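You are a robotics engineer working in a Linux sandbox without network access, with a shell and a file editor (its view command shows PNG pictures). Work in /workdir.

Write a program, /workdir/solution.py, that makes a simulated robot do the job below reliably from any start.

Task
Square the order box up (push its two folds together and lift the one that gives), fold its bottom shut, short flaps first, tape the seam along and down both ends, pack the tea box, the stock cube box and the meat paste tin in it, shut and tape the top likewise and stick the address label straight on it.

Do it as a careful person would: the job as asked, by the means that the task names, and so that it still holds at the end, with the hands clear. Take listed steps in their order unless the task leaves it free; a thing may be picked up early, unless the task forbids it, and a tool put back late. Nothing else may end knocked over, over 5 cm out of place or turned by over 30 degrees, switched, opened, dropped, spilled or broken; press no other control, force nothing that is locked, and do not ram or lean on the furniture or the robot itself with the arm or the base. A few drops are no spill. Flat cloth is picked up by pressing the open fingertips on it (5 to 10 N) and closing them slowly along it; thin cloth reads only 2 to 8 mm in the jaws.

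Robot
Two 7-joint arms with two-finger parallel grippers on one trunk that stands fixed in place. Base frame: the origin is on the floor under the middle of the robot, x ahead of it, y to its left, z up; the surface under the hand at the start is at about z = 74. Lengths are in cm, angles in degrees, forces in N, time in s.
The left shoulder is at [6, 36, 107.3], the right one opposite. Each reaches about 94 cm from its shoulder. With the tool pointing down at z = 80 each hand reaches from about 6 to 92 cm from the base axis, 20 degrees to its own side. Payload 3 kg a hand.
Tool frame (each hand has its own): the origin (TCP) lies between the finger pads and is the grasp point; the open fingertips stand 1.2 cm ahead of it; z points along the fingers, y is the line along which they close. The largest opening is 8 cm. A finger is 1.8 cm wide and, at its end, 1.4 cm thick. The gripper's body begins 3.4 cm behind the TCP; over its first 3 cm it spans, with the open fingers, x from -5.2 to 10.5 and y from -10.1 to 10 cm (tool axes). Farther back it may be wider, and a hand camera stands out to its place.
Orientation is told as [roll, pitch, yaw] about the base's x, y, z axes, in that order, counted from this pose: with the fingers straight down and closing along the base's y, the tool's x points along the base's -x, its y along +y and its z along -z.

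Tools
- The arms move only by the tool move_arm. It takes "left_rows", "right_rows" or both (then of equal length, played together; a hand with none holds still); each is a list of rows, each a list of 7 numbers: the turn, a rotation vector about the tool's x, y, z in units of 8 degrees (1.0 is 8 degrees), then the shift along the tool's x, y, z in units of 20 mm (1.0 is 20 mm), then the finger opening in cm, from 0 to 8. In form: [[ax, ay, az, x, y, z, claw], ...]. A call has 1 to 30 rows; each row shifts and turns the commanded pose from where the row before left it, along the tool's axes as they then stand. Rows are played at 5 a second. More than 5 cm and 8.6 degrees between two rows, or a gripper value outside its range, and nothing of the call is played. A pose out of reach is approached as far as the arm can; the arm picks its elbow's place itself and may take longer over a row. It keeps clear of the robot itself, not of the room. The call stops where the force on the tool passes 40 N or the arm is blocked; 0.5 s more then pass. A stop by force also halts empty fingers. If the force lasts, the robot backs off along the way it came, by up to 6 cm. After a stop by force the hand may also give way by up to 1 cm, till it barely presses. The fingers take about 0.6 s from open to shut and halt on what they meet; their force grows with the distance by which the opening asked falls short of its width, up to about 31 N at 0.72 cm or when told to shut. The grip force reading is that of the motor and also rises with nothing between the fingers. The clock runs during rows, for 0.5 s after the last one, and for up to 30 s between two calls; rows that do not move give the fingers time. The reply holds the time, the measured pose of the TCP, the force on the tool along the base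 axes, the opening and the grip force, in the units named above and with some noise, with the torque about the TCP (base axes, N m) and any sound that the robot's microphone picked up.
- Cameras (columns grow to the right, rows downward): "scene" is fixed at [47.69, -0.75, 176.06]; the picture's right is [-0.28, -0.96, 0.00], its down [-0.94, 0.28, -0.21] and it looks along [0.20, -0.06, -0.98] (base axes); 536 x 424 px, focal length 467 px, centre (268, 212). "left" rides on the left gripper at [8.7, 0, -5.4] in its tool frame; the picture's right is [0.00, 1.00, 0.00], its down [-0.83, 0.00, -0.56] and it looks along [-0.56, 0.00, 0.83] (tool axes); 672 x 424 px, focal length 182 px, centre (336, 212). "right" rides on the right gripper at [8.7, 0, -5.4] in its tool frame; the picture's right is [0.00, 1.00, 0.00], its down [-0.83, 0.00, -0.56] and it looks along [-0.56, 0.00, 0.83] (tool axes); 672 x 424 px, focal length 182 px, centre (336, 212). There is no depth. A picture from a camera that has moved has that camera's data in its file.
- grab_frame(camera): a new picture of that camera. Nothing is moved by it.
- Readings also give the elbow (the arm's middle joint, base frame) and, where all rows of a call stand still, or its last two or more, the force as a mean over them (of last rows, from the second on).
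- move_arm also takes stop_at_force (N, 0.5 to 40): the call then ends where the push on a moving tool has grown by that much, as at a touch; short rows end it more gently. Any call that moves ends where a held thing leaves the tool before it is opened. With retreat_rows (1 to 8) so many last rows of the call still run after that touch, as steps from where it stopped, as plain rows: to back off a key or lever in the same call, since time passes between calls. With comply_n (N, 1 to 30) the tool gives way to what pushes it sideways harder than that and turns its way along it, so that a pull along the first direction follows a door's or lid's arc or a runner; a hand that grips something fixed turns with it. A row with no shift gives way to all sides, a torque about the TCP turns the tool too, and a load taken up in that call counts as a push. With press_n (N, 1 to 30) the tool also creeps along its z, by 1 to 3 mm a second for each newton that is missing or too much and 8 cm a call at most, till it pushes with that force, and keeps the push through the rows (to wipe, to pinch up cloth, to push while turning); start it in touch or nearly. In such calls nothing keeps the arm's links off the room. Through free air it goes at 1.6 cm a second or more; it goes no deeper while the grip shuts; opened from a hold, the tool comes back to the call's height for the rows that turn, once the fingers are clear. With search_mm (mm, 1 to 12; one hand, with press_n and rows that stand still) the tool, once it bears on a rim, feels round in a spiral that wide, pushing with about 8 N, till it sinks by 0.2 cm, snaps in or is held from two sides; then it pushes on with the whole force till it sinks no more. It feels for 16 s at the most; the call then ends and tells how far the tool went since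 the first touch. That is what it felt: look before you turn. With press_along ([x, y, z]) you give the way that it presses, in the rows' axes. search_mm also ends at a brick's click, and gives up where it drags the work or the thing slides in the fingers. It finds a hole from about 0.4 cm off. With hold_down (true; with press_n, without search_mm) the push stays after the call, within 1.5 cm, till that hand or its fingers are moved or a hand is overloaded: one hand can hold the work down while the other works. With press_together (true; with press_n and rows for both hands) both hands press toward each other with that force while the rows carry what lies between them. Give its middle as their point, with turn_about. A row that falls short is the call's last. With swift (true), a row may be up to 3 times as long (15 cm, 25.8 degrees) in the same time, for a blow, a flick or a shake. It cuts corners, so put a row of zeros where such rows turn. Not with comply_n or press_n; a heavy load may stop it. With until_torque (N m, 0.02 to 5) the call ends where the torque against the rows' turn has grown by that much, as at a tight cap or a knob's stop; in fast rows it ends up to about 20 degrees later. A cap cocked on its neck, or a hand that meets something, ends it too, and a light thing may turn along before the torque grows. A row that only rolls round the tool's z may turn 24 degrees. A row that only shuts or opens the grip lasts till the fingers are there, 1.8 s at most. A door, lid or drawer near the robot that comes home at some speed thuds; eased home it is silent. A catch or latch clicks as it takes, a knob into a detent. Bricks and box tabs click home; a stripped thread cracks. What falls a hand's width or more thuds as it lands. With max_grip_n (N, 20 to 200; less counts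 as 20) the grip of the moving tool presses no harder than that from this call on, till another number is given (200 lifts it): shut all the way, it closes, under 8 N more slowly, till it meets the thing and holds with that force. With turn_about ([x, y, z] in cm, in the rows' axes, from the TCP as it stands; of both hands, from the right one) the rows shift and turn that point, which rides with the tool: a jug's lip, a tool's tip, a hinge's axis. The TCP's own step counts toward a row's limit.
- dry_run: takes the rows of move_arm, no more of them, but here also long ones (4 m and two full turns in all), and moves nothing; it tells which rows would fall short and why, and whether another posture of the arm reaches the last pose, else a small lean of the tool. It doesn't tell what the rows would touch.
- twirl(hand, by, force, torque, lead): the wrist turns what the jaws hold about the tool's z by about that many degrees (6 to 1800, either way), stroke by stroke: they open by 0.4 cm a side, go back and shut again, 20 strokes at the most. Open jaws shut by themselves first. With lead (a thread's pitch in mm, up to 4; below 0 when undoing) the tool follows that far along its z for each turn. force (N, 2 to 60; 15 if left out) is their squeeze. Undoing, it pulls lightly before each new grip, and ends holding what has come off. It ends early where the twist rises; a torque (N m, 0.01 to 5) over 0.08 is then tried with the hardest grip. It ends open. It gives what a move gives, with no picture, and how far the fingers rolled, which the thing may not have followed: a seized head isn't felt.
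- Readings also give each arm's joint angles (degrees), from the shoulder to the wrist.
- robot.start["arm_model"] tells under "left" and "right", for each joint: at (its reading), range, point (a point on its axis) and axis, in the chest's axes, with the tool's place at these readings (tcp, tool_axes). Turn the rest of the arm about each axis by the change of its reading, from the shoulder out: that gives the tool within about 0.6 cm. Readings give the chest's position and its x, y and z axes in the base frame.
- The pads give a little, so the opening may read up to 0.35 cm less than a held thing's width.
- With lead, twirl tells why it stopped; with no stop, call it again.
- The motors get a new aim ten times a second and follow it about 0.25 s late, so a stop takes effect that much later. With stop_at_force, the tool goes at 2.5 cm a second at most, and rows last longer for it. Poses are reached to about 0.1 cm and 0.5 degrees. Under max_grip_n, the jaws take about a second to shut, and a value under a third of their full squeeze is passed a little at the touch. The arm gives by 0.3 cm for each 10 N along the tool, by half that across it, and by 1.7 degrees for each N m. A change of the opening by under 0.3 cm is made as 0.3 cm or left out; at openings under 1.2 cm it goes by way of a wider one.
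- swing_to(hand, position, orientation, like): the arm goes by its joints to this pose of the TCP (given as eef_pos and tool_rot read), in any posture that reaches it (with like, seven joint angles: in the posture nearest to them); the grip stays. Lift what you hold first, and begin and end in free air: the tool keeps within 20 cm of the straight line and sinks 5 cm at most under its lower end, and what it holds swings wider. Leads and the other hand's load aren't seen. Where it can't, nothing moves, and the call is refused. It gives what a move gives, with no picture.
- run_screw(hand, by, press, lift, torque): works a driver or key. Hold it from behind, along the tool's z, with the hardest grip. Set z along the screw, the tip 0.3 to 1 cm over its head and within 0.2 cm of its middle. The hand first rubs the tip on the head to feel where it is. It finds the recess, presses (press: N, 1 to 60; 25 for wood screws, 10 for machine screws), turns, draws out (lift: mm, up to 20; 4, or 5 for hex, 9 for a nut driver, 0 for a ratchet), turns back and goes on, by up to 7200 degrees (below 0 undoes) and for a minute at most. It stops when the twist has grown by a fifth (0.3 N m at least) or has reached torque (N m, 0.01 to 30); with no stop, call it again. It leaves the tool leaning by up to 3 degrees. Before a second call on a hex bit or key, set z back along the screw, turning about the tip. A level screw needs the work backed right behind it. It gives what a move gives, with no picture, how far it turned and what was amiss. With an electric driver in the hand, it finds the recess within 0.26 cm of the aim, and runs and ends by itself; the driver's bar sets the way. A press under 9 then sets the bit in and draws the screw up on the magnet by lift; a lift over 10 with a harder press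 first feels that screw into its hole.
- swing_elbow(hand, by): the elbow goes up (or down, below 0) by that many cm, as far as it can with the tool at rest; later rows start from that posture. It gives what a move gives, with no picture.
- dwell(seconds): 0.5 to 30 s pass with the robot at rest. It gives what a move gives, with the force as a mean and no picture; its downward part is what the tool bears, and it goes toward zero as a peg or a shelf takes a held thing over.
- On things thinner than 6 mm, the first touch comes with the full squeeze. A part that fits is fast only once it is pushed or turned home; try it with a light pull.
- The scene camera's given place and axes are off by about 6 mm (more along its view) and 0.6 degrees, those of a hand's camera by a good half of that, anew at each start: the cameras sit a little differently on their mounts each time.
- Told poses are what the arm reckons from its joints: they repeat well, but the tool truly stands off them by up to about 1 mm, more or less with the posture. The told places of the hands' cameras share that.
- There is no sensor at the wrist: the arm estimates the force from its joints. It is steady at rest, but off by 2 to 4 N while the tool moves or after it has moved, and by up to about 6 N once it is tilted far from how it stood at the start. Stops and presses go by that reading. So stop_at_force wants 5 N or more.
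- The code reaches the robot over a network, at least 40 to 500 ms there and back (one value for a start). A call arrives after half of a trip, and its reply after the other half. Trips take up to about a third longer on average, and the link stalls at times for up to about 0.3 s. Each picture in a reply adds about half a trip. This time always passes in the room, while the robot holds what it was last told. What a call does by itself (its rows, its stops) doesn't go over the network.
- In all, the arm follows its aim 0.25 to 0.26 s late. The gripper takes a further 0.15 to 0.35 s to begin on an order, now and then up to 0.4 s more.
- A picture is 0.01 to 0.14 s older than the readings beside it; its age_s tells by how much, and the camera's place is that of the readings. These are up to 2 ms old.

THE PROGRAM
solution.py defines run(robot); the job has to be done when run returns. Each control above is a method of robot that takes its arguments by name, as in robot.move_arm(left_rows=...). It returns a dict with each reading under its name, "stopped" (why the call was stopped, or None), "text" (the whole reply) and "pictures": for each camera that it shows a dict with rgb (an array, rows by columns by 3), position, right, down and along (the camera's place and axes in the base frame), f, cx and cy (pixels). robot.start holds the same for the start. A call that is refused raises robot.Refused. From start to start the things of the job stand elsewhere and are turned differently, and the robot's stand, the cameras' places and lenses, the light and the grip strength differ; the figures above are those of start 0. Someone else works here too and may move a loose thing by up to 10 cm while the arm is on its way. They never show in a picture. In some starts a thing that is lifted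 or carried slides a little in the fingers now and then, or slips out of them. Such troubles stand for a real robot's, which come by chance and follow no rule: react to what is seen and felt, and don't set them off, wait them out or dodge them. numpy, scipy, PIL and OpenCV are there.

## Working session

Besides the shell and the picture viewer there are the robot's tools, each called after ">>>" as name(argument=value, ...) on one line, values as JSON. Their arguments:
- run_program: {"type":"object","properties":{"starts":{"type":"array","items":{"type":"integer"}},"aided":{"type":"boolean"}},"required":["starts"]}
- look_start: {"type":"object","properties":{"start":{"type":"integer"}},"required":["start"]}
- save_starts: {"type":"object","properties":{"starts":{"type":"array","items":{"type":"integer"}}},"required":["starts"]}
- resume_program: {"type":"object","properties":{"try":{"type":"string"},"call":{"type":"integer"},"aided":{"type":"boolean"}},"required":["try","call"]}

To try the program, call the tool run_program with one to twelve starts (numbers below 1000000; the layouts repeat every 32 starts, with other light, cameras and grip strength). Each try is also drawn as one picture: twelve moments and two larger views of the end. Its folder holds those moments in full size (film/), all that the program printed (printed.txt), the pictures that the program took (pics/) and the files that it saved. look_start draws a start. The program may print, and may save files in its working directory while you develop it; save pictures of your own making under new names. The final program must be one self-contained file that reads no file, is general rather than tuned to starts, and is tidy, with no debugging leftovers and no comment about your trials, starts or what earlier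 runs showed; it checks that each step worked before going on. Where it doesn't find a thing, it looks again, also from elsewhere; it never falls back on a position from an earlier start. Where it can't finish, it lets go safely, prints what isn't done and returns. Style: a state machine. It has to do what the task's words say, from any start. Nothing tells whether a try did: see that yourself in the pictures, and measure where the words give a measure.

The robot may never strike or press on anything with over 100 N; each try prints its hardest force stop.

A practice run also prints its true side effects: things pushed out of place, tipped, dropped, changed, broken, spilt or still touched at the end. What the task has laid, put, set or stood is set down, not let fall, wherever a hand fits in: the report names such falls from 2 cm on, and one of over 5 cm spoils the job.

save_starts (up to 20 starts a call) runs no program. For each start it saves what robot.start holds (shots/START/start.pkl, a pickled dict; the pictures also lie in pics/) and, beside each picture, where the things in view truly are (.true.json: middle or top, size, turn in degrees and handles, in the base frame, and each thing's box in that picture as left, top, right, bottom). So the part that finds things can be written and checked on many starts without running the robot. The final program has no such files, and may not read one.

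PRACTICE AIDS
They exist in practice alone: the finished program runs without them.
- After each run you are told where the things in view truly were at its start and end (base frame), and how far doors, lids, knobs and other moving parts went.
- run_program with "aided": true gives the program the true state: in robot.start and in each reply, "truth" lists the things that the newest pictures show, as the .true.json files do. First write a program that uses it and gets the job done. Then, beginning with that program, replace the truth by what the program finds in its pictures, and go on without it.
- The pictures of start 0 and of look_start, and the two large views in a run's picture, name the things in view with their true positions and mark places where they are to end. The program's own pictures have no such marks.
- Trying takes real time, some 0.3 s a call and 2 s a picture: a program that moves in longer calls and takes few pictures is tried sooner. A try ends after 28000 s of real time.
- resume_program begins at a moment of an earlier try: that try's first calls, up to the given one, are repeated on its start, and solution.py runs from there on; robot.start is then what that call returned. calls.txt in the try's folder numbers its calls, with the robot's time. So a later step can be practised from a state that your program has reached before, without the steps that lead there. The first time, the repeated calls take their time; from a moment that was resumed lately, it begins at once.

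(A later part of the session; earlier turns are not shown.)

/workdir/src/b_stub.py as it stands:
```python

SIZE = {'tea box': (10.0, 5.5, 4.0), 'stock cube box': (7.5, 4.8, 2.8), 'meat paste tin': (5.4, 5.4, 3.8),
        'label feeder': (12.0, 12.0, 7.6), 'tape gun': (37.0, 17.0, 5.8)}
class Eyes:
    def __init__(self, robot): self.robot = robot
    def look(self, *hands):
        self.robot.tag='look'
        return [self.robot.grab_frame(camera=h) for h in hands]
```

```bash
cd /workdir; sed -n 701,930p src/c_job.py; cat src/d_dev.py; cat mk.py
```

```text
        clamp = self.tighten(clamp.but(gap=-0.4), unloaded)
        clamp = self.quarter_turn(clamp, unloaded, self.bench, HALF_LENGTH + off_centre)

        clamp = clamp.but(spot=self.bench.moved(self.deck - first_hold - last_hold), height=HALF_LENGTH + off_centre,
                          rolls=(-90, -90))
        arms.travel([clamp.but(turn=turn).poses() for turn in (75, 0)])
        unloaded = arms.squeeze(box.across)
        clamp = self.tighten(clamp.but(turn=0, gap=-0.4), unloaded)
        self.leave(self.quarter_turn(clamp, unloaded, self.packing_spot().moved(off_centre), last_hold))
        self.box, self.upright = self.packing_spot(), True
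        return 'pack'

    def pack(self):
        name = next(name for name in STOWAGE if name not in self.packed)
        self.slide_box(self.packing_spot(), 'open')
        if not self.grips(name, self.find_thing(name)):
            self.make_room(name)
            return 'pack'
        self.carry(name, *self.pick(name))
        self.packed.add(name)
        del self.things[name]
        if len(self.packed) < len(STOWAGE):
            return 'pack'
        self.done.add('pack the goods')
        self.bench = self.choose_bench()
        return 'fold_short_flaps'

    def grips(self, name, spot, margin=0.4, ignored=(), box=None):
        """The ways to take one of the goods from that spot, the best first, as (swing, pose)."""
        stowage = STOWAGE[name]
        easy = bearing(spot.centre - SHOULDER[stowage.hand]) - 30 * SIDE[stowage.hand]
        ways = []
        for turn in range(0, 360, 20 if stowage.tilt else 180):
            swing = easy + wrap(spot.yaw + turn - easy)
            pose = (spot.point(up=stowage.grip_height) + stowage.overhang * heading(swing),
                    pointing_down(swing, stowage.tilt))
            if abs(swing - easy) < 125 and spare_reach(stowage.hand, pose) > margin + 0.5:
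                outline = hand_outline(stowage.hand, pose, min(8, GOODS[name][1] + 2.4))
                room = self.room_by_box(outline, name, *ignored, box=box) - min(self.bumps[name] // 2, 2)
                if room > margin:
                    ways.append((abs(swing - easy) / 100 - min(room, 2), swing, pose))
        return [way[1:] for way in sorted(ways, key=lambda way: way[0])]

    def make_room(self, name):
        """The hand cannot take the thing where it is. Move the box if that helps, else the thing."""
        def helps(bench):
            box = self.packing_spot(bench)
            return (bench.distance(self.bench) > 3.5 and self.grips(name, self.things[name], margin=1.2, box=box)
                    and all(self.room(footprint(self.box.toward(box, share), *OPEN_BOX[:2])) > 1 for share in (0.5, 1)))

        bench = min(filter(helps, self.benches()), key=self.bench.distance, default=None)
        if bench:
            self.bench = bench
        else:
            self.drag(name)

    def choose_drag(self, name):
        """The shortest slide that lets the hand take the thing; if need be one that shoves other goods."""
        spot = self.things[name]
        corners = footprint(spot, *GOODS[name][:2])
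        shifts = sorted((np.array([dx, dy, 0.0]) for dx, dy in product(range(-16, 17, 2), repeat=2)), key=np.linalg.norm)
        for (shoved, margin), shift in product(product(((), GOODS), (1.5, 0.7)), shifts[1:]):
            goal = Spot(spot.x + shift[0], spot.y + shift[1], spot.yaw)
            if goal.x >= min(spot.x, self.blank.x - 8, 56) and self.grips(name, goal, margin, shoved):
                rooms = [self.room_by_box(corners + share * shift, name, *shoved) for share in np.linspace(0, 1, 6)]
                if min(rooms) > min(rooms[0], 1) - 0.1:
                    return shift
        raise Setback(f'there is no room to take the {name}')

    def drag(self, name):
        """Slide one of the goods, with the fingertips on its top, to where the hand can take it."""
        arms, hand, spot, size = self.arms, STOWAGE[name].hand, self.things[name], GOODS[name]
        shift = self.choose_drag(name)
        ahead = bearing(spot.centre - SHOULDER[hand])
        top = spot.point(up=size[2]) + unit(shift) * 1.2 + spot.along * (unit(shift) @ spot.along) * (size[0] - size[1]) / 2

        def room(pose):
            return min(3, spare_reach(hand, pose), *(self.room_by_box(hand_outline(hand, shifted(pose, share * shift), 1), name)
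                                                     for share in (0, 0.5, 1)))

        pose = max((placing((0.9, 0, 1.2), top, rot(heading(ahead + 90), -10) @ pointing_down(ahead - SIDE[hand] * turn))
                    for turn in range(-90, 91, 15)), key=room)
        check(room(pose) > -0.5, f'there is no room to slide the {name}')
        arms.travel([{hand: shifted(pose, 22 * Z - 8 * heading(ahead))}, {hand: shifted(pose, 22 * Z)}], claw=1)
        arms.raise_elbow(hand)
        arms.travel([{hand: shifted(pose, 2 * Z)}], step=3)
        arms.go(hand, shifted(pose, -0.4 * Z), step=0.3, stop_at_force=6)
        arms.sync(hand)
        arms.shift({hand: shift}, step=0.6, press_n=7, press_along=(pose[1].T @ -Z).tolist())
        self.rise(24, hand)

    def holds(self, name):
        return abs(self.arms.width(STOWAGE[name].hand) - GOODS[name][1] + 0.1) < 0.4

    def pick(self, name):
        """Take hold of one of the goods. Returns how, as grips does."""
        arms, hand = self.arms, STOWAGE[name].hand
        ways = self.grips(name, self.things[name])
        check(ways, f'there is no room to take the {name}')
        swing, pose = ways[0]
        arms.travel([{hand: (pose[0] + 26 * Z - 6 * X, pointing_down(swing / 2))}, {hand: shifted(pose, 20 * Z)}])
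        arms.raise_elbow(hand)
        arms.travel([{hand: shifted(pose, 11 * Z)}])
        check(self.look_closely(hand, name), f'the {name} has been moved')
        ways = self.grips(name, self.things[name], margin=-0.3)
        check(ways, f'there is no room to take the {name}')
        swing, pose = min(ways, key=lambda way: np.linalg.norm(turn_between(pose[1], way[1][1])))
        arms.travel([{hand: shifted(pose, 4 * Z)}], claw=min(8, GOODS[name][1] + 2.4))
        if not arms.go(hand, pose, step=0.5, stop_at_force=8):
            self.bumps[name] += 1
            raise Setback(f'the hand met something on its way to the {name}')
        arms.grip(hand, 0, max_grip_n=20)
        self.handled.add(name)
        check(self.holds(name), f'the jaws missed the {name}')
        return swing, pose

    def carry(self, name, swing, start):
        """Take the thing over the box and stow it; failing that, put it back."""
        arms, box, stowage = self.arms, self.box, STOWAGE[name]
        hand, width = stowage.hand, GOODS[name][1]
        final_swing = box.yaw - 90 * SIDE[hand]
        lean = rot(box.across, stowage.lean)
        # It comes down on the lower edge of the side that it leans to.
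        edge = np.sign(stowage.lean) * width / 2 * box.along
        goal = (box.point(*stowage.place, 2 * BOARD + stowage.spare) + edge
                - lean @ (edge + stowage.overhang * SIDE[hand] * box.across - stowage.grip_height * Z),
                lean @ pointing_down(final_swing, stowage.tilt))
        entry = box.point(0.65 * (goal[0] - box.centre) @ box.along, (goal[0] - box.centre) @ box.across, 25), goal[1]
        way = [shifted(start, 8 * Z), shifted(start, (TABLE + 25 - start[0][2]) * Z - 3 * X),
               (sheet([(start[0] + entry[0])[:2] / 2], TABLE + 26)[0], pointing_down((swing + final_swing) / 2, stowage.tilt)),
               entry]
        arms.go(hand, way[0], step=2)
        check(self.holds(name), f'the {name} slipped from the jaws')
        try:
            arms.travel([{hand: pose} for pose in way[1:]], step=3)
            self.stow(name, entry, goal)
        except Setback:
            self.rise(25, hand)
            if self.holds(name):
                arms.go(hand, *way[-2::-1], step=3)
                arms.go(hand, start, step=0.5, stop_at_force=8)
            raise

    def stow(self, name, entry, goal):
        arms, box, stowage = self.arms, self.box, STOWAGE[name]
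        hand = stowage.hand
        check(self.holds(name), f'the {name} slipped from the jaws')
        outward = -np.sign(stowage.lean) * box.along if stowage.lean else box.across
        check(arms.go(hand, shifted(entry, -14 * Z), shifted(goal, 4 * Z), step=0.5, stop_at_force=8),
              f'the {name} met the box on its way in')
        # If it lands on a neighbour, it is tried a little farther out.
        for out in (0.4, 0.8):
            if arms.go(hand, shifted(goal, out * outward + 3 * Z), shifted(goal, out * outward + 1.2 * Z),
                       step=0.3, stop_at_force=6):
                arms.go(hand, shifted(goal, (out - 0.4) * outward), step=0.3, stop_at_force=6)
                break
        arms.grip(hand, GOODS[name][1] + 0.9 + max(stowage.lean, 0) / 12)
        arms.go(hand, shifted(goal, 4 * Z), shifted(entry, -14 * Z), entry, step=1.5)
        if not see_thing(self.cameras.look(hand), name, 2 * BOARD, near=box, sure=0.3):
            print(f'the {name} is not seen in the box')

    # ---- labelling

    def label_spot(self):
        return self.box.moved(0, 4.3)

    def label(self):
        """Pinch the end that stands out of the feeder and lay the label down, far end first."""
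        arms = self.arms
        self.find_box('shut')

        def pose(spot, along, up, pitch, ahead):
            """The point that far ahead of the TCP goes to the place given."""
            return placing((0, 0, ahead), spot.point(along, 0, up),
                           axes(spot.along * cosd(pitch) - Z * sind(pitch), spot.across))

        label = self.seek('label', lambda views: see_label(views, self.things['label feeder'].moved(-3), FEEDER_HEIGHT))
        arms.travel([{'left': pose(label, -3.8, 13, 50, 9)}], claw=5)
        label = see_label(self.cameras.look('left'), label, FEEDER_HEIGHT)
        check(label, 'the label is not where it was')
        check(arms.go('left', pose(label, -3.8, 7.8, 50, 5), pose(label, -3.8, 7.8, 50, 1.2), step=0.5, stop_at_force=8),
              'the hand met something at the feeder')
        arms.go('left', pose(label, -3.7, 9.0, 50, 1.2), pose(label, -1.9, 7.65, 50, 3.3), step=0.4, claw=2.5)
        arms.grip('left', 0, max_grip_n=200)
        check(arms.go('left', pose(label, -1.9, 11, 50, 3.3), step=0.4)
              and arms.go('left', pose(label, -6, self.deck + 11, 50, 3.3), step=1), 'the label slipped from the jaws')

        flap = self.label_spot()
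        arms.travel([{'left': pose(flap, 6.6, self.deck + 4, 45, 10.9)}], step=3)
        arms.go('left', pose(flap, 6.6, self.deck + 2, 45, 10.9), pose(flap, 6.6, self.deck + 0.8, 45, 10.9),
                pose(flap, 2.2, self.deck + 1.6, 50, 7.1), pose(flap, -1.6, self.deck + 0.15, 60, 3.3), step=0.4)
        arms.grip('left', 2.5)
        arms.go('left', pose(flap, -1.6, self.deck + 0.15, 60, 7.5), step=0.4)
        arms.go('left', pose(flap, -1.6, self.deck + 8, 60, 7.5))
        return 'smooth_label'

    def find_label_on_box(self):
        self.find_box('shut')
        label = see_label(self.cameras.look(*SIDE), self.label_spot(), self.deck)
        check(label, 'the label is not on the box', back_to='label')
        return label

    def smooth_label(self):
        """Rub the label on from its middle outward, by spreading the fingertips on it."""
        arms, label = self.arms, self.find_label_on_box()
        for across in (0.9, -0.9, 2.7, -2.7):
            touch = placing((0, 0, 1.2), label.point(0, across, self.deck), pointing_down(label.yaw - 90))
            arms.travel([{'left': shifted(touch, 1.5 * Z)}])
            arms.grip('left', 0.3)
            unloaded = arms.force('left')
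            arms.go('left', shifted(touch, -0.3 * Z), step=0.4)
            arms.bear_down('left', 12, unloaded)
            arms.grip('left', 8)
            arms.go('left', shifted(touch, 1.5 * Z))
        if abs(self.find_label_on_box().yaw - self.box.yaw) < 10:
            self.done.add('stick the label on')
        return None


def run(robot):
    Job(robot).run()

# ================= development harness =================
import pickle, json, base64, traceback
def astuple(s): return (s.x,s.y,s.yaw)+((1,) if s.fallen else ())
LOG=open('log.txt','w')
def log(*a): print(*a,file=LOG,flush=True)
def r1(v,n=1): return str(np.round(np.asarray(v,float),n).tolist()).replace(', ',',')
class Spy:
    def __init__(s,r,n=0):
        s.r=r; s.start=r.start; s.Refused=r.Refused; s.n=n; s.truth={}; s.npic=0; s.last=None; s.shots=[]; s.note(r.start); s.clock=r.start.get('clock',0); s.tag=''
    def note(s,o):
        for x in o.get('truth') or []: s.truth[x['name']]=x
    def __getattr__(s,k):
        f=getattr(s.r,k)
        def g(**kw):
            s.n+=1; o=f(**kw); s.note(o)
            if 'left_eef_pos' in o: s.last={a:b for a,b in o.items() if a.endswith(('eef_pos','tool_rot','width'))}
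            s.clock=o.get('clock',s.clock)
            if k=='move_arm':
                t=f"{s.n} t{s.clock:.0f}"
                for h in SIDE:
                    if h+'_rows' in kw: t+=f" {h[0]}{r1(np.array(o[h+'_eef_pos'])-[0,0,74])} F{np.round(o[h+'_wrist_force']).astype(int).tolist()} w{o[h+'_width']:.2f}{' g%.0f'%o[h+'_grasp_force'] if o[h+'_grasp_force']>8 else ''}{r1(o[h+'_tool_rot']) if JOINTS else ''}".replace(', ',',')+(f" q{np.round(o[h+'_joint angles']).astype(int).tolist()}".replace(', ',',') if JOINTS or o['stopped'] and 'changed by' not in o['stopped'] else '')
                ex=[l for l in o['text'].split('\n') if not l.startswith(('left','right','chest','clock','stop'))]
                st=o['stopped'] or ''
                log(t,'TOUCH' if 'changed by as much' in st else st[:200],' | '.join(ex)[:200])
            elif k=='grab_frame':
                p=o['pictures'][kw['camera']]; s.npic+=1
                s.shots.append(dict(n=s.n,cam=kw['camera'],tag=s.tag,truth=o.get('truth'),known=dict(s.truth),last=s.last,**{a:np.array(p[a]) for a in ('position','right','down','along','f','cx','cy')}))
                pickle.dump(s.shots,open('shots.pkl','wb'))
            elif k in('swing_to','swing_elbow'): log(s.n,'swing',kw['hand'],np.round(o[kw['hand']+'_joint angles']).astype(int).tolist())
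            elif k=='dry_run': log(s.n,'dry',o['text'][:150])
            return o
        return g
    def state(s):
        o=''
        for n,t in sorted(s.truth.items()):
            if 'now' in t and abs(t['now'])>1.5 and n not in('order box back wall','order box right wall'): o+=''.join(w[0] for w in n.split()[2:])+f"{t['now']:.0f} "
        t=s.truth.get('order box')
        return o+str(t and (t['centre'],t['yaw'],t['tilt']))
def true_box(T,shape,near):
    t=T['order box']; c=np.array(t['centre'])
    if shape=='flat':
        a=t['yaw']+90; return Spot(*(c-8.5*heading(a+90))[:2],a)
    if shape=='lying':
        a=t['yaw']+90; return Spot(*(c-8.85*cosd(T['order box left wall']['now'])*heading(a+90))[:2],a)
    l,r,k=[np.array(T[f'order box {n} wall']['centre']) for n in ('left','right','back')]
    a=near.yaw+wrap(bearing(l-r)-near.yaw,180)
    return Spot(*((l+r)/2)[:2],a)
def true_thing(T,name):
    if name=='tape gun':
        t=T['red tape gun']; return Spot(*(np.array(t['handles'][0])+6.1*heading(t['yaw']))[:2],t['yaw'])
    if name=='label':
        t=T['address label']; return Spot(*t['centre'][:2],t['yaw']+90)
    t=T[name]; return Spot(*t['centre'][:2],t['yaw'])
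# truth checks
SPY=None; SUP=[]
def _err(v,t,per=360):
    d=v.centre-t.centre; return r1([d@t.along,d@t.across,wrap(v.yaw-t.yaw,per)])
_locate=locate
def locate(*a,**k):
    o=_locate(*a,**k); SUP.append(r1(o[1],2)); return o
def _sup():
    o=''.join(SUP); SUP.clear(); return o
def _tag(views,t):
    for s in SPY.shots[-len(views):]: s['tag']=s['tag'] or t
    pickle.dump(SPY.shots,open('shots.pkl','wb'))
_see_box,_see_thing,_see_label,_see_tape=see_box,see_thing,see_label,see_tape
THINGS=[]
def see_box(views,shapes,yaw,deck):
    if THINGS: log('   things',' '.join(THINGS)); THINGS.clear()
    o=_see_box(views,shapes,yaw,deck); _tag(views,f'box:{shapes[0]}:{int(deck<15)}'); e=''
    try: e='err'+_err(o[1],true_box(SPY.truth,o[0],o[1]),180)+' '+SPY.state()
    except Exception: pass
    log(f'   BOX p{SPY.npic-len(views)}',shapes[0],'->',o and (o[0]+r1(astuple(o[1]))),_sup(),e); return o
def see_thing(views,name,height=0.0,near=None,sure=0.68,anyhow=False):
    o=_see_thing(views,name,height,near,sure,anyhow); e=''
    try: e='err'+_err(o,true_thing(SPY.truth,name),1 if 'tin' in name else 180)
    except Exception: pass
    if near and sure==0.68: THINGS.append(f"{name.split()[0]}{_sup()}{e if o else '-'}"+(f' MOVED {o.distance(near):.1f}' if o and o.distance(near)>1.5 else '')); return o
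    _tag(views,'thing:'+name)
    t=SPY.truth.get({'tape gun':'red tape gun'}.get(name,name))
    log(f'   THING p{SPY.npic-len(views)}',name,o and r1(astuple(o)),_sup(),e,t and (t['centre'],t['yaw'],t['tilt'])); return o
def see_label(views,near,height):
    o=_see_label(views,near,height); e=''; _tag(views,'label')
    try: e='err'+_err(o,true_thing(SPY.truth,'label'),180)
    except Exception: pass
    t=SPY.truth.get('address label')
    log(f'   LABEL p{SPY.npic-len(views)}',o and r1(astuple(o)),_sup(),e,t and (t['centre'],t['yaw'],t['tilt'])); return o
def see_tape(views,box,deck):
    o=_see_tape(views,box,deck); _tag(views,'tape'); log(f'   TAPE p{SPY.npic-len(views)}',o); return o or TRUE
_see_gun_slip=see_gun_slip
def see_gun_slip(views,pose):
    o=_see_gun_slip(views,pose); _tag(views,'slip'); t=SPY.truth.get('red tape gun'); e=''
    if t:
        c,h=[(np.array(q)-pose[0])@pose[1] for q in (t['centre'],t['handles'][0])]; d=unit((h-c)*(1,0,1)); e=f"true {r1(h*(1,0,1)-6.1*d)} {np.degrees(np.arctan2(-d[2],d[0])):.1f}"
    log(f'   SLIP p{SPY.npic-1}',o and (r1(o[0]),round(np.degrees(np.arctan2(o[1][0,2],o[1][0,0])),1)),_sup(),e); return o
def in_hand(job,hand,name,tag):
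    spy=job.arms.robot
    if not spy.truth or not TRUE: return
    job.cameras.look(hand); _tag([0],'held:'+tag); t=spy.truth.get(name); p,R=job.arms.pose(hand)
    if t: log(f'   HELD p{spy.npic-1}',tag,r1((np.array(t['centre'])-p)@R),[r1((np.array(h)-p)@R) for h in t.get('handles',[])],t['yaw'],t['tilt'])
_move=Arms.move
def move(s,path,*a,**k):
    ok=_move(s,path,*a,**k)
    if not ok and not s.reading['stopped']:
        for h in path[-1]:
            miss=np.linalg.norm(s.pose(h)[0]-path[-1][h][0])
            if miss>1:
                t=s.robot.r.dry_run(**{h+'_rows':s.rows(h,[path[-1][h]])})['text']; s.robot.n+=1
                log(f'   SHORT {h} by {miss:.1f} q',np.round(s.reading[h+'_joint angles']).astype(int).tolist(),'elbow',r1(s.reading[h+'_elbow'],0),t[:300].replace('\n',' | '))
    return ok
Arms.move=move
class DevJob(Job):
    def step(s,state):
        spy=s.arms.robot
        d={k:v for k,v in s.__dict__.items() if k not in('arms','cameras')}
        e=dict(errors=s.cameras.errors)
        blob=plain(dict(state=state,job=d,eyes=e,claw=s.arms.claw,aim=s.arms.aim,reading={k:v for k,v in s.arms.reading.items() if k not in('pictures','truth','arm_model')},truth=spy.truth,n=spy.n))
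        pickle.dump(blob,open(f'state_{spy.n}.pkl','wb'))
        log(f'== {state} call {spy.n} t{spy.clock:.0f}')
        if state in STOP and s.started: raise SystemExit
        s.started=True
        try: return super().step(state)
        except Setback as e:
            log('SETBACK',e)
            if HALT: print('SETBACK',state,e); raise SystemExit
            raise
    def hold_edge(s):
        in_hand(s,'right','red tape gun','gun mid'); super().hold_edge()
    def run_tape(s):
        super().run_tape(); in_hand(s,'right','red tape gun','gun done')
    def stow(s,name,entry,goal):
        in_hand(s,STOWAGE[name].hand,name,name); super().stow(name,entry,goal)
    def calibrate(s):
        o=super().calibrate(); pickle.dump(s.cameras.errors,open('errors.pkl','wb')); log('   CAL',[r1(e,2) for e in s.cameras.errors.values()]); return o
def plain(x):
    if isinstance(x,Spot): return ('Spot',x.x,x.y,x.yaw,x.fallen)
    if isinstance(x,dict): return {k:plain(v) for k,v in x.items()}
    return x
def unplain(x):
    if isinstance(x,tuple) and len(x) in(4,5) and isinstance(x[0],str) and x[0]=='Spot': return Spot(*x[1:])
    if isinstance(x,dict): return {k:unplain(v) for k,v in x.items()}
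    return x
def run(robot):
    B=unplain(pickle.loads(base64.b64decode(RESUME))) if RESUME else None
    if B: B["job"]["bumps"]=Counter(B["job"].get("bumps",{}))
    if B: B["job"].setdefault("handled",{'tape gun'} if B["job"]["gun_home"] else set())
    spy=Spy(robot,B['n'] if B else 0)
    if B: spy.start=B['reading']; spy.truth={**B['truth'],**spy.truth}
    job=DevJob(spy)
    globals()['SPY']=spy
    if B:
        job.__dict__.update(B['job']); job.cameras.__dict__.update(B['eyes']); job.arms.claw=B['claw']; job.arms.aim=B['aim']
    job.started=False
    try:
        if 'experiment' in globals(): experiment(job,spy)
        else: job.run(*([B['state']] if B else []))
    except SystemExit: pass
    except Exception: print(traceback.format_exc()[-900:])
    log('END',spy.state())
import sys,argparse,base64,glob,os
p=argparse.ArgumentParser(); p.add_argument('-r',nargs=2); p.add_argument('--stop',default=''); p.add_argument('--final',action='store_true'); p.add_argument('--see',action='store_true'); p.add_argument('--go',action='store_true'); p.add_argument('-j',action='store_true'); p.add_argument('-e')
a=p.parse_args(); S='/workdir/src/'
vis='b_vision.py' if os.path.exists(S+'b_vision.py') else 'b_stub.py'
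s=''.join(open(S+f).read() for f in ('a_base.py',vis,'c_job.py'))
if not a.final:
    R=''
    if a.r:
        d="/workdir/runs/"+a.r[0]; R=base64.b64encode(open(f'{d}/state_{a.r[1]}.pkl','rb').read()).decode(); print(d,a.r[1])
    s+=f"\nRESUME={R!r}; STOP={a.stop.split(',')!r}; TRUE={not a.see}; HALT={not a.go}; JOINTS={a.j}\n"+open(S+'d_dev.py').read()
    if a.e: s+=open(a.e).read()
open('/workdir/solution.py','w').write(s); compile(s,'solution.py','exec')
```

```bash
cd /workdir; grep -n "^==" runs/075_start57/log.txt | head -5; python mk.py -r 075_start57 37 --stop fold_short_flaps --see; grep -n "^==\|SETBACK\|SHORT" runs/075_start48/log.txt | cut -c1-330
```

```text
1:== calibrate call 0 t0
10:== survey call 19 t16
23:== square call 37 t30
39:== stand_on_end call 53 t71
47:== square call 59 t79
/workdir/runs/075_start57 37
1:== calibrate call 0 t0
9:== survey call 18 t14
22:== square call 36 t28
37:== stand_on_end call 51 t68
52:== fold_short_flaps call 65 t100
67:== fold_long_flaps call 79 t128
87:== tape call 98 t168
135:SETBACK the tape did not take on the far end
139:== tape call 149 t281
206:== inspect_tape call 216 t432
254:SETBACK the tape did not take on the far end
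258:== inspect_tape call 267 t547
316:   SHORT right by 5.1 q [78, -99, -79, 152, 164, -31, -80] elbow [7.0,-68.0,104.0] right hand would fall short: row 1 (row 1: joint 2, 5, 6 at its end (1 is at the shoulder); short by 4.3 cm and 4.0 degrees; another posture of the arm reaches the last pose)
318:   SHORT right by 50.0 q [79, -99, -81, 149, 163, -33, -80] elbow [8.0,-68.0,104.0] right hand would fall short: row 1 (row 1: joint 2, 5, 6 at its end (1 is at the shoulder); short by 50.0 cm and 118.0 degrees; another posture of the arm reaches the last pose)
320:   SHORT right by 56.7 q [79, -99, -81, 149, 162, -33, -80] elbow [8.0,-68.0,103.0] right hand would fall short: row 1 (row 1: joint 2, 5, 6 at its end (1 is at the shoulder); short by 56.6 cm and 118.0 degrees; another posture of the arm reaches the last pose)
322:   SHORT right by 57.4 q [79, -98, -81, 148, 163, -33, -81] elbow [8.0,-68.0,104.0] right hand would fall short: row 1 (row 1: joint 2, 5, 6 at its end (1 is at the shoulder); short by 57.3 cm and 117.0 degrees; another posture of the arm reaches the last pose)
326:SETBACK the seam needed another strip of tape
330:== inspect_tape call 338 t687
332:   SHORT left by 17.6 q [-36, 28, 68, 111, 32, 49, 80] elbow [25.0,40.0,134.0] every row is in reach
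333:   SHORT right by 14.8 q [80, -98, -81, 148, 163, -33, -81] elbow [8.0,-68.0,104.0] right hand would fall short: row 1 (row 1: joint 2, 5, 6 at its end (1 is at the shoulder); short by 14.8 cm and 127.0 degrees; another posture of the arm reaches the last pose)
334:SETBACK an arm did not reach its place
338:== inspect_tape call 344 t691
340:   SHORT left by 16.6 q [-38, 25, 68, 111, 29, 52, 78] elbow [24.0,40.0,135.0] every row is in reach
341:   SHORT right by 14.8 q [80, -97, -80, 148, 163, -33, -81] elbow [9.0,-68.0,105.0] right hand would fall short: row 1 (row 1: joint 5, 6 at its end (1 is at the shoulder); short by 14.8 cm and 126.0 degrees; another posture of the arm reaches the last pose)
342:SETBACK an arm did not reach its place
346:== inspect_tape call 350 t695
348:   SHORT left by 15.5 q [-39, 23, 69, 111, 27, 54, 75] elbow [22.0,39.0,135.0] every row is in reach
349:   SHORT right by 14.7 q [81, -97, -80, 148, 163, -33, -81] elbow [9.0,-69.0,105.0] right hand would fall short: row 1 (row 1: joint 5, 6 at its end (1 is at the shoulder); short by 14.7 cm and 125.0 degrees; another posture of the arm reaches the last pose)
350:SETBACK an arm did not reach its place
354:== inspect_tape call 356 t699
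356:   SHORT left by 14.6 q [-40, 21, 70, 112, 25, 55, 72] elbow [22.0,39.0,136.0] every row is in reach
357:   SHORT right by 14.7 q [81, -96, -79, 148, 162, -33, -81] elbow [9.0,-68.0,105.0] right hand would fall short: row 1 (row 1: joint 5, 6 at its end (1 is at the shoulder); short by 14.7 cm and 124.0 degrees; another posture of the arm reaches the last pose)
358:SETBACK an arm did not reach its place
362:== inspect_tape call 362 t703
364:   SHORT left by 13.7 q [-41, 18, 70, 112, 24, 56, 70] elbow [20.0,38.0,136.0] every row is in reach
365:   SHORT right by 14.6 q [81, -95, -80, 147, 164, -33, -83] elbow [9.0,-68.0,106.0] right hand would fall short: row 1 (row 1: joint 5, 6 at its end (1 is at the shoulder); short by 14.6 cm and 124.0 degrees; another posture of the arm reaches the last pose)
366:SETBACK an arm did not reach its place
```

>>> resume_program(try="075_start57", call=37, aided=true)

```text
start 57: the program ran to its end; ended at 104 s after 29 calls; force stops 0; side effects: none; picture: runs/076_start57/film.png
truly, at the start (base frame, cm): tea box middle [66.8, 11.3, 76.0], turned 17.0 degrees; order box inside top [59.0, -5.5, 82.8], turned -90.0 degrees; stock cube box middle [72.1, -38.8, 75.4], turned 161.0 degrees; meat paste tin middle [54.5, -42.5, 75.9], turned -90.0 degrees; address label middle [69.5, 23.0, 81.5], turned -90.0 degrees; order box back bottom flap middle [54.1, -22.5, 75.2], turned to 0.0 degrees (shut 90.0, open 0.0); order box back wall middle [63.5, -22.5, 75.2], turned to 178.0 degrees (shut 90.0, open 0.0); order box left bottom flap middle [54.5, -2.0, 74.9], turned to 0.0 degrees (shut 90.0, open 0.0); order box back top flap middle [72.9, -22.5, 75.2], turned to 0.0 degrees (shut 90.0, open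 0.0); label feeder middle [72.1, 23.0, 77.7], turned -90.0 degrees; order box left wall middle [63.5, -2.0, 74.9], turned to 2.0 degrees (shut 90.0, open 0.0); order box front bottom flap middle [54.1, -5.5, 74.2], turned to 0.0 degrees (shut 90.0, open 0.0); red tape gun middle [66.9, -55.1, 76.9], turned 10.0 degrees; order box left top flap middle [72.5, -2.0, 74.9], turned to 0.0 degrees (shut 90.0, open 0.0); order box front top flap middle [72.9, -5.5, 74.2], turned to 0.0 degrees (shut 90.0, open 0.0)
truly, at the end (base frame, cm): order box middle [54.6, -12.7, 87.6], turned -92.0 degrees; tea box middle [66.6, 12.3, 76.0], turned 14.0 degrees; order box inside top [63.3, -13.0, 92.1], turned -92.0 degrees; stock cube box middle [72.1, -38.8, 75.4], turned 161.0 degrees; meat paste tin middle [54.5, -42.5, 75.9], turned -90.0 degrees; address label middle [69.5, 23.0, 81.5], turned -90.0 degrees; order box left bottom flap middle [63.7, -0.7, 96.6], turned to 0.0 degrees (shut 90.0, open 0.0); order box right bottom flap middle [62.9, -25.0, 96.6], turned to -0.0 degrees (shut 90.0, open 0.0); order box left wall middle [63.7, -0.7, 87.6], turned to 90.8 degrees (shut 90.0, open 0.0); order box right wall middle [62.9, -25.0, 87.6], turned to 90.8 degrees (shut 90.0, open 0.0); order box back bottom flap middle [72.0, -13.0, 97.0], turned to 0.0 degrees (shut 90.0, open 0.0); order box front bottom flap middle [54.6, -12.7, 97.0], turned to 0.0 degrees (shut 90.0, open 0.0); order box back wall middle [72.0, -13.0, 87.6], turned to 89.2 degrees (shut 90.0, open 0.0); order box left top flap middle [63.7, -0.7, 78.7], turned to 0.0 degrees (shut 90.0, open 0.0); order box right top flap middle [62.9, -25.0, 78.7], turned to -0.0 degrees (shut 90.0, open 0.0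); label feeder middle [72.1, 23.0, 77.7], turned -90.0 degrees
truly, parts that move: order box back bottom flap turns from 90 (shut) to 0 (open) degrees: 0 at the start, 0 to 0 on the way, 0 at the end; order box back wall turns from 90 (shut) to 0 (open) degrees: 178 at the start, 47.6 to 178 on the way, 89.2 at the end; order box left bottom flap turns from 90 (shut) to 0 (open) degrees: 0 at the start, 0 to 0 on the way, 0 at the end; order box back top flap turns from 90 (shut) to 0 (open) degrees: 0 at the start, -0.1 to 0 on the way, -0.1 at the end; order box left wall turns from 90 (shut) to 0 (open) degrees: 2 at the start, 2 to 132.4 on the way, 90.8 at the end; order box front bottom flap turns from 90 (shut) to 0 (open) degrees: 0 at the start, 0 to 0 on the way, 0 at the end; order box left top flap turns from 90 (shut) to 0 (open) degrees: 0 at the start, 0 to 0 on the way, 0 at the end; order box front top flap turns from 90 (shut) to 0 (open) degrees: 0 at the start, 0 to 0 on the way, 0 at the end
```

```bash
cd /workdir; sed -n 87,138p runs/075_start48/log.txt | cut -c1-250
```

```text
== tape call 98 t168
99 t172 l[49.0,12.4,39.0] F[-1,0,-1] w8.00 r[49.0,-31.5,39.0] F[-1,-3,0] w8.00  
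   THING p36 tape gun [68.5,-58.9,-1.9] [0.98,0.99] err[0.1,0.0,0.1] ([71.7, -57.3, 76.9], -2.0, 0)
102 t174 l[49.0,12.4,39.0] F[-2,0,0] w8.00 r[49.0,-31.6,39.0] F[-1,-2,1] w8.00  
   things tea[1.0,0.53]err[0.2,0.2,-0.2] stock[0.6,0.9]err[-0.2,-0.1,0.7] meat[1.0,1.0]err[-0.0,0.2,0.0] tape[0.98,1.0]err[0.2,-0.0,0.2] label[0.94,0.17]err[-0.3,0.6,89.5]
   BOX p38 long flaps ajar -> long flaps ajar[63.2,-9.5,-12.6] [0.8,0.86][0.52,0.6][0.65,0.56] err[0.3,0.2,-0.4] bbf43 fbf45 lbf91 lw88 rbf95 ([60.7, -18.1, 87.6], -12.0, 90)
105 t179 r[62.8,-58.6,24.9] F[-2,-3,-1] w8.00  
   THING p40 tape gun [68.5,-58.9,-2.1] [1.0] err[0.1,0.0,-0.1] ([71.7, -57.3, 76.9], -2.0, 0)
107 t180 r[66.5,-58.8,14.9] F[0,-2,1] w8.00  
   THING p41 tape gun [68.4,-58.9,-2.0] [0.98] err[0.0,0.1,-0.0] ([71.7, -57.3, 76.9], -2.0, 0)
109 t181 r[68.5,-58.9,8.9] F[0,-4,1] w4.99  
110 t184 r[68.4,-58.9,2.9] F[-2,-3,0] w4.99  
111 t186 r[68.4,-58.9,2.9] F[-4,-3,0] w2.21 g21  
112 t189 r[68.4,-58.9,20.9] F[0,-1,-3] w2.21 g20  
113 t194 r[61.0,-37.7,29.0] F[-3,-3,-3] w2.21 g20  
114 t197 r[79.2,-28.5,34.2] F[-2,-2,-6] w2.21 g21  
115 t199 r[82.4,-13.9,34.2] F[-2,-2,-4] w2.21 g21  
116 t201 l[58.2,-4.3,47.8] F[-2,2,0] w8.00  
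   SLIP p42 ('[0.2,0.0,0.2]', np.float64(19.1)) [0.81] true [0.0,0.0,0.1] 18.4
118 t206 l[71.1,25.6,27.2] F[-2,-1,3] w1.03  
119 t208 r[82.5,-13.8,47.9] F[-1,-1,-3] w2.21 g21  
120 t212 r[67.3,9.0,36.0] F[-2,-3,-5] w2.21 g20  
121 t213 l[69.5,18.8,27.3] F[-2,1,2] w1.03  
122 t216 l[68.3,13.0,27.2] F[-2,2,0] w1.03  
123 t220 l[72.3,31.4,36.0] F[-2,0,-1] w1.03  
124 t224 r[82.5,-14.1,47.3] F[-2,0,-4] w2.21 g21  
125 t226 r[82.3,-14.1,34.0] F[-1,-2,-3] w2.21 g21  
126 t228 l[58.1,-4.3,47.8] F[-2,1,0] w1.03  
   SLIP p43 ('[-0.1,0.0,0.0]', np.float64(0.5)) [0.76] true [-0.2,0.0,0.1] -0.1
128 t230 l[55.7,-7.9,30.3] F[-2,0,0] w8.00  
129 t233 l[55.7,-8.0,20.7] F[0,1,11] w7.89  
130 t234 l[55.7,-7.9,20.4] F[-2,2,12] w7.87  
131 t235 l[55.7,-8.0,20.3] F[-2,3,16] w7.87  
132 t236 l[55.6,-8.0,20.3] F[-3,3,19] w7.87  
133 t237 l[55.6,-8.0,20.3] F[-3,3,21] w7.87  
134 t238 r[81.0,-13.6,30.2] F[-2,-2,-4] w2.21 g21  
135 t243 r[78.6,-13.0,35.7] F[2,-1,-5] w2.23 g21  
136 t245 r[80.9,-13.5,30.2] F[-2,-3,-4] w2.21 g21  
137 t250 r[78.0,-12.9,35.7] F[1,-4,-6] w2.30 g21  
138 t252 r[80.9,-13.5,30.2] F[-1,-2,-5] w2.21 g21  
139 t258 r[77.4,-12.7,35.6] F[2,-2,-4] w2.37 g21  
140 t261 r[78.2,-28.1,36.1] F[-2,-2,-6] w2.21 g21  
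141 t268 r[68.0,-57.7,21.2] F[0,-1,-4] w2.21 g21  
142 t269 r[68.3,-58.7,20.8] F[-1,-2,-4] w2.21 g21  
143 t272 r[68.4,-58.8,4.6] F[-1,-2,-2] w2.21 g21  
144 t274 r[68.4,-58.8,3.2] F[-1,-3,0] w2.21 g21 TOUCH 
145 t275 r[68.4,-58.8,3.2] F[-2,-2,2] w4.99  
146 t277 r[68.4,-58.8,24.0] F[0,-2,0] w4.99  
SETBACK the tape did not take on the far end
147 t278 l[55.7,-8.1,20.7] F[-1,2,8] w7.96  
148 t279 r[68.4,-58.7,24.0] F[-1,-1,1] w6.51  
149 t281 l[55.7,-8.0,33.5] F[-3,0,-1] w8.00 r[68.4,-58.9,33.8] F[-1,-1,1] w6.51  
```

```bash
cd /workdir; sed -n 139,257p runs/075_start48/log.txt | cut -c1-200 | grep -v "things"
```

```text
== tape call 149 t281
150 t284 l[49.0,12.5,39.0] F[-1,-1,0] w8.00 r[49.0,-31.5,39.0] F[0,-1,-1] w8.00  
   THING p44 tape gun [69.4,-58.8,-2.1] [0.98,0.99][0.96,0.69] err[0.2,-0.0,-0.1] ([72.5, -57.2, 76.9], -2.0, 0)
153 t289 l[49.0,12.5,39.0] F[-2,0,0] w8.00 r[48.9,-31.5,39.0] F[1,-2,0] w8.00  
   BOX p46 long flaps ajar -> long flaps ajar[63.1,-9.6,-12.8] [0.76,0.83][0.51,0.57][0.74,0.62] err[0.2,0.1,-0.3] bbf54 fbf53 lbf91 lw88 rbf95 ([60.7, -18.1, 87.6], -12.0, 90)
156 t294 r[63.3,-58.6,24.9] F[-1,-2,2] w8.00  
   THING p48 tape gun [69.3,-58.8,-2.2] [1.0] err[0.1,0.0,-0.2] ([72.5, -57.2, 76.9], -2.0, 0)
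158 t296 r[67.4,-58.6,14.9] F[-1,0,0] w8.00  
   THING p49 tape gun [69.1,-58.8,-2.2] [0.94] err[-0.1,0.0,-0.2] ([72.5, -57.2, 76.9], -2.0, 0)
160 t297 r[69.0,-58.8,8.9] F[-1,-3,0] w4.99  
161 t300 r[69.0,-58.8,2.9] F[-1,-3,0] w4.99  
162 t302 r[69.0,-58.8,2.9] F[-2,-3,0] w2.21 g21  
163 t304 r[69.0,-58.7,20.9] F[0,0,-4] w2.21 g22  
164 t309 r[60.8,-37.8,28.9] F[-2,-2,-5] w2.21 g21  
165 t312 r[79.0,-28.7,34.2] F[-2,-2,-5] w2.21 g21  
166 t314 r[82.4,-13.9,34.0] F[-3,-3,-5] w2.21 g21  
167 t316 l[58.2,-4.3,48.0] F[-2,1,0] w8.00  
   SLIP p50 ('[-0.0,0.0,0.3]', np.float64(19.7)) [0.8] true [-0.1,0.0,0.2] 18.4
169 t321 l[71.2,25.4,26.9] F[-2,0,3] w0.94  
170 t323 r[82.5,-13.9,47.8] F[-2,-1,-3] w2.21 g21  
171 t326 r[67.3,9.0,36.2] F[-2,-2,-5] w2.21 g20  
172 t328 l[69.6,18.5,26.9] F[-2,0,3] w0.94  
173 t331 l[68.3,12.8,26.9] F[-1,3,0] w0.94  
174 t335 l[72.5,31.2,36.0] F[-1,0,-1] w0.94  
175 t339 r[82.3,-14.3,47.6] F[-2,0,-5] w2.21 g21  
176 t341 r[82.4,-14.4,34.2] F[-2,-1,-4] w2.21 g22  
177 t343 l[58.2,-4.3,47.8] F[-2,1,0] w0.94  
   SLIP p51 ('[-0.3,0.0,0.1]', np.float64(0.0)) [0.71] true [-0.4,0.0,0.1] -0.6
179 t345 l[55.6,-7.9,30.3] F[-3,0,-1] w7.96  
180 t348 l[55.6,-8.0,20.6] F[-2,1,10] w7.87  
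181 t349 l[55.6,-7.9,20.4] F[-3,0,12] w7.82  
182 t350 l[55.6,-7.9,20.3] F[-4,1,16] w7.82  
183 t350 l[55.6,-8.0,20.3] F[-5,1,19] w7.82  
184 t351 l[55.6,-8.0,20.3] F[-5,1,21] w7.82  
185 t353 r[81.0,-13.9,30.4] F[-3,-2,-4] w2.21 g21  
186 t358 r[78.6,-13.4,35.8] F[1,-3,-5] w2.23 g21  
187 t360 r[80.9,-13.9,30.3] F[-2,-1,-6] w2.21 g21  
188 t365 r[78.0,-13.2,35.8] F[2,-4,-4] w2.30 g21  heard: rip, rip
189 t367 r[75.0,-12.5,38.4] F[-2,-4,-2] w2.21 g21  heard: rip
190 t370 r[75.0,-12.5,37.0] F[-2,-2,-3] w2.21 g21 TOUCH heard: rip
191 t374 r[66.4,-10.4,36.7] F[-1,-2,-3] w2.21 g21  
192 t377 l[61.2,15.5,28.2] F[-2,0,-1] w7.96  
193 t382 l[66.9,-2.1,21.5] F[-2,1,1] w5.96  
194 t383 l[66.9,-2.2,20.3] F[-2,0,4] w5.96  
195 t384 l[66.9,-2.2,20.3] F[-1,0,13] w5.96  
196 t385 l[67.0,-2.2,20.2] F[-2,-1,17] w5.96  
197 t386 l[67.0,-2.2,20.2] F[-2,0,19] w5.96  
198 t386 l[66.9,-2.2,20.2] F[-2,0,21] w5.96  
199 t392 r[50.9,-6.8,37.2] F[-1,-2,4] w2.71 g21  heard: rip, rip, rip
200 t395 r[36.1,-3.6,26.5] F[-3,-3,0] w2.25 g21  heard: rip, rip
201 t398 r[34.3,-3.2,24.9] F[-3,-1,0] w2.42 g21  
202 t400 r[34.6,-3.2,24.9] F[-2,-3,0] w2.42 g21  
203 t403 r[35.0,-3.3,19.5] F[-4,0,8] w3.13 g21  heard: rip
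204 t406 r[40.9,-4.7,26.7] F[-3,0,6] w3.70 g21  heard: rip
205 t407 r[42.1,-4.9,27.6] F[-4,0,8] w3.86 g21  heard: rip
206 t408 r[43.1,-5.2,28.2] F[-3,0,8] w4.00 g21  
207 t409 r[44.2,-5.4,28.7] F[-4,-2,10] w4.19 g21  heard: rip
208 t410 r[39.4,-4.4,28.7] F[-1,-3,8] w4.21 g21  heard: rip
209 t414 r[40.4,-29.2,35.7] F[-2,-1,-5] w2.21 g21  heard: rip, snap
210 t421 r[68.0,-57.0,21.3] F[0,-1,-4] w2.21 g20  
211 t422 r[68.8,-59.0,20.5] F[0,-2,-3] w2.21 g21  
212 t425 r[69.2,-58.9,4.7] F[-2,-1,0] w2.21 g21  
213 t427 r[69.2,-58.9,3.7] F[1,-2,-2] w2.21 g21 TOUCH 
214 t429 r[69.0,-59.0,3.6] F[1,-2,1] w4.99  
215 t431 r[69.0,-59.0,24.0] F[0,-2,0] w4.99  
216 t432 l[67.0,-2.2,30.8] F[-2,0,2] w5.96  
== inspect_tape call 216 t432
217 t436 l[49.1,12.2,39.0] F[-2,2,-1] w7.96 r[49.1,-31.6,38.9] F[-1,-2,1] w8.00  
218 swing left [6, -22, 24, 137, -1, 46, 30]
   BOX p52 shut -> shut[56.3,-8.1,-11.4] [0.87,0.78][0.78,0.73] err[0.1,0.0,-0.5] bbf90 btf2 fbf90 lbf91 lw88 rbf95 ([54.2, -16.5, 87.6], -11.0, 90)
   TAPE p54 False
223 t446 r[66.7,-58.7,25.0] F[-2,-2,1] w8.00  
   THING p56 tape gun [72.6,-59.0,-2.1] [1.0] err[0.1,0.1,-0.1] ([75.8, -57.3, 76.9], -2.0, 0)
225 t448 r[70.6,-58.9,15.0] F[-1,-2,1] w8.00  
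   THING p57 tape gun [72.5,-58.9,-2.2] [1.0] err[-0.0,0.1,-0.2] ([75.8, -57.3, 76.9], -2.0, 0)
227 t449 r[72.5,-59.0,8.8] F[-1,-2,1] w4.99  
228 t452 r[72.5,-59.0,2.8] F[-2,-1,2] w4.99  
229 t454 r[72.5,-59.0,2.8] F[-2,-1,1] w2.21 g21  
230 t456 r[72.5,-58.8,20.8] F[-1,-1,-2] w2.21 g21  
231 t461 r[54.7,-36.4,28.9] F[-1,-1,-5] w2.21 g21  
232 t464 r[72.7,-26.5,34.1] F[-2,-2,-5] w2.21 g21  
233 t465 r[75.6,-12.0,34.2] F[-2,-2,-4] w2.21 g21  
234 t467 l[51.2,-2.9,47.9] F[-2,1,0] w7.96  
   SLIP p58 ('[0.1,0.0,0.2]', np.float64(18.9)) [0.82] true [-0.1,0.0,0.0] 17.9
236 t473 l[63.5,27.2,27.2] F[-2,1,3] w0.92  
237 t474 r[75.7,-12.1,47.9] F[-2,-3,-4] w2.21 g21  
238 t478 r[60.0,10.7,36.0] F[0,-3,-3] w2.21 g21  
239 t479 l[62.0,20.4,27.2] F[-3,0,2] w0.92  
240 t482 l[60.9,14.5,27.2] F[-2,3,1] w0.92  
241 t486 l[64.6,33.0,36.0] F[-1,-1,-1] w0.92  
242 t490 r[75.6,-12.2,47.6] F[-1,-1,-4] w2.21 g21  
243 t492 r[75.6,-12.2,34.0] F[-2,-2,-4] w2.21 g21  
244 t495 l[51.2,-3.0,47.8] F[-2,2,1] w0.92  
   SLIP p59 ('[-0.1,0.0,-0.2]', np.float64(-0.2)) [0.74] true [-0.1,0.0,-0.1] -0.0
246 t496 l[48.7,-6.6,30.4] F[-1,0,-1] w8.00  
247 t499 l[48.7,-6.6,20.3] F[-3,1,4] w8.00  
248 t500 l[48.6,-6.7,20.3] F[-4,2,12] w8.00  
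249 t501 l[48.6,-6.8,20.3] F[-5,2,19] w8.00  
250 t502 l[48.6,-6.8,20.3] F[-5,2,19] w8.00  
251 t503 l[48.6,-6.8,20.3] F[-5,2,21] w8.00  
252 t504 r[74.2,-11.5,30.2] F[-2,-1,-4] w2.21 g21  
253 t509 r[71.9,-11.2,35.7] F[0,-4,-4] w2.25 g21  
254 t511 r[74.2,-11.6,30.1] F[-3,-2,-4] w2.21 g21  
255 t516 r[71.2,-11.0,35.6] F[2,-1,-4] w2.30 g21  
256 t518 r[74.2,-11.6,30.1] F[-1,-1,-4] w2.21 g21  
257 t524 r[70.6,-10.9,35.6] F[3,-1,-4] w2.37 g21  
258 t527 r[71.8,-26.3,36.3] F[-2,-1,-5] w2.21 g21  
259 t534 r[67.6,-57.8,21.3] F[-2,-1,-5] w2.21 g21  
260 t535 r[68.2,-59.0,20.9] F[0,-3,-3] w2.21 g21  
261 t538 r[68.5,-58.8,4.4] F[0,-1,-2] w2.21 g21  
262 t540 r[68.4,-58.8,3.1] F[-2,-2,0] w2.21 g20 TOUCH 
263 t542 r[68.4,-58.9,3.0] F[1,-2,2] w4.99  
264 t544 r[68.3,-58.9,24.0] F[-1,-2,0] w4.99  
SETBACK the tape did not take on the far end
265 t545 l[48.6,-6.8,20.3] F[-4,1,0] w8.00  
266 t546 r[68.4,-58.9,24.0] F[-1,-2,1] w6.51  
267 t547 l[48.7,-6.8,33.9] F[-2,1,0] w8.00 r[68.4,-59.0,33.8] F[0,-1,0] w6.51  
```

```bash
cd /workdir; for d in runs/0[67]*; do g=$(grep -ho "w2\.2[0-9] g[0-9]*" $d/log.txt 2>/dev/null | awk '{print $2}' | sort | uniq -c | sort -rn | head -1 | awk '{print $2}'); [ -n "$g" ] && echo "${d##*_} $g"; done | sort -u | tr '\n' ';'; echo; ls runs/075_start48 runs/075_start48/film | head -40 | tr '\n' ' '; sed -n 300,329p runs/075_start48/log.txt | cut -c1-160
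```

```text
start0 g31;start1 g26;start16 g20;start3 g33;start4 g37;start40 g25;start42 g26;start44 g23;start46 g35;start47 g24;start48 g21;start55 g29;start6 g22;start61 g28;start63 g25;start7 g30;
runs/075_start48: calls.txt errors.pkl film film.png log.txt pics printed.txt shots.pkl solution.py state_0.pkl state_149.pkl state_18.pkl state_216.pkl state_267.pkl state_338.pkl state_344.pkl state_350.pkl state_356.pkl state_36.pkl state_362.pkl state_51.pkl state_65.pkl state_79.pkl state_98.pkl  runs/075_start48/film: 00_0s.png 01_24s.png 02_66s.png 03_92s.png 04_117s.png 05_167s.png 06_212s.png 07_300s.png 08_377s.png 09_467s.png 10_648s.png 11_707s.png 310 t646 l[59.9,-0.7,20.1] F[-2,0,2] w6.00  
311 t647 l[59.9,-0.6,19.7] F[-3,0,1] w6.00  
312 t648 l[59.9,-0.7,19.3] F[-2,0,1] w6.00  
313 t648 l[59.9,-0.7,18.9] F[-2,0,2] w6.00  
314 t649 l[59.9,-0.7,18.4] F[-3,-1,1] w6.00  
315 t654 r[44.0,-6.2,36.3] F[-2,-2,-4] w2.21 g21  
316 t657 r[29.3,-3.2,26.1] F[-3,-2,-4] w2.21 g21  
317 t660 r[27.6,-2.8,24.6] F[-2,-4,-4] w2.21 g21  
318 t662 r[28.0,-3.0,24.5] F[-2,-1,-4] w2.21 g21  
319 t665 r[28.5,-2.8,19.4] F[-1,-1,-3] w2.21 g21  
320 t668 r[34.3,-4.1,26.5] F[-2,-1,-6] w2.21 g21  
321 t669 r[35.4,-4.3,27.2] F[-2,-2,-4] w2.21 g21  
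322 t670 r[36.5,-4.4,27.8] F[-3,0,-4] w2.21 g21  
323 t671 r[37.5,-4.7,28.3] F[-4,-2,-6] w2.21 g22  
324 t672 r[32.6,-3.7,28.3] F[-2,-2,-4] w2.21 g21  
325 t677 r[33.9,-23.4,35.4] F[-3,-2,-5] w2.21 g21  
   SHORT right by 5.1 q [78, -99, -79, 152, 164, -31, -80] elbow [7.0,-68.0,104.0] right hand would fall short: row 1 (row 1: joint 2, 5, 6 at its end (1 is at 
327 t678 r[35.8,-24.4,34.8] F[-3,-4,-6] w2.21 g21  
   SHORT right by 50.0 q [79, -99, -81, 149, 163, -33, -80] elbow [8.0,-68.0,104.0] right hand would fall short: row 1 (row 1: joint 2, 5, 6 at its end (1 is at
329 t679 r[35.9,-24.4,34.8] F[-1,-4,-5] w2.21 g21  
   SHORT right by 56.7 q [79, -99, -81, 149, 162, -33, -80] elbow [8.0,-68.0,103.0] right hand would fall short: row 1 (row 1: joint 2, 5, 6 at its end (1 is at
331 t680 r[36.1,-24.5,34.5] F[-1,-1,-4] w2.21 g21  
   SHORT right by 57.4 q [79, -98, -81, 148, 163, -33, -81] elbow [8.0,-68.0,104.0] right hand would fall short: row 1 (row 1: joint 2, 5, 6 at its end (1 is at
333 t682 r[36.0,-24.4,34.5] F[-3,-1,0] w4.99  heard: thud, thud, thud
334 t682 r[36.0,-24.4,34.5] F[-3,-1,0] w4.99  
335 t684 l[59.9,-0.7,30.9] F[-2,0,1] w6.00  
SETBACK the seam needed another strip of tape
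336 t685 l[59.9,-0.7,30.8] F[-2,-1,1] w7.50  
337 t686 r[36.0,-24.4,34.5] F[-4,-2,0] w6.51  
338 t687 l[59.9,-0.7,33.9] F[-2,0,1] w7.50 r[36.0,-24.4,34.5] F[-3,-2,0] w6.51  
```

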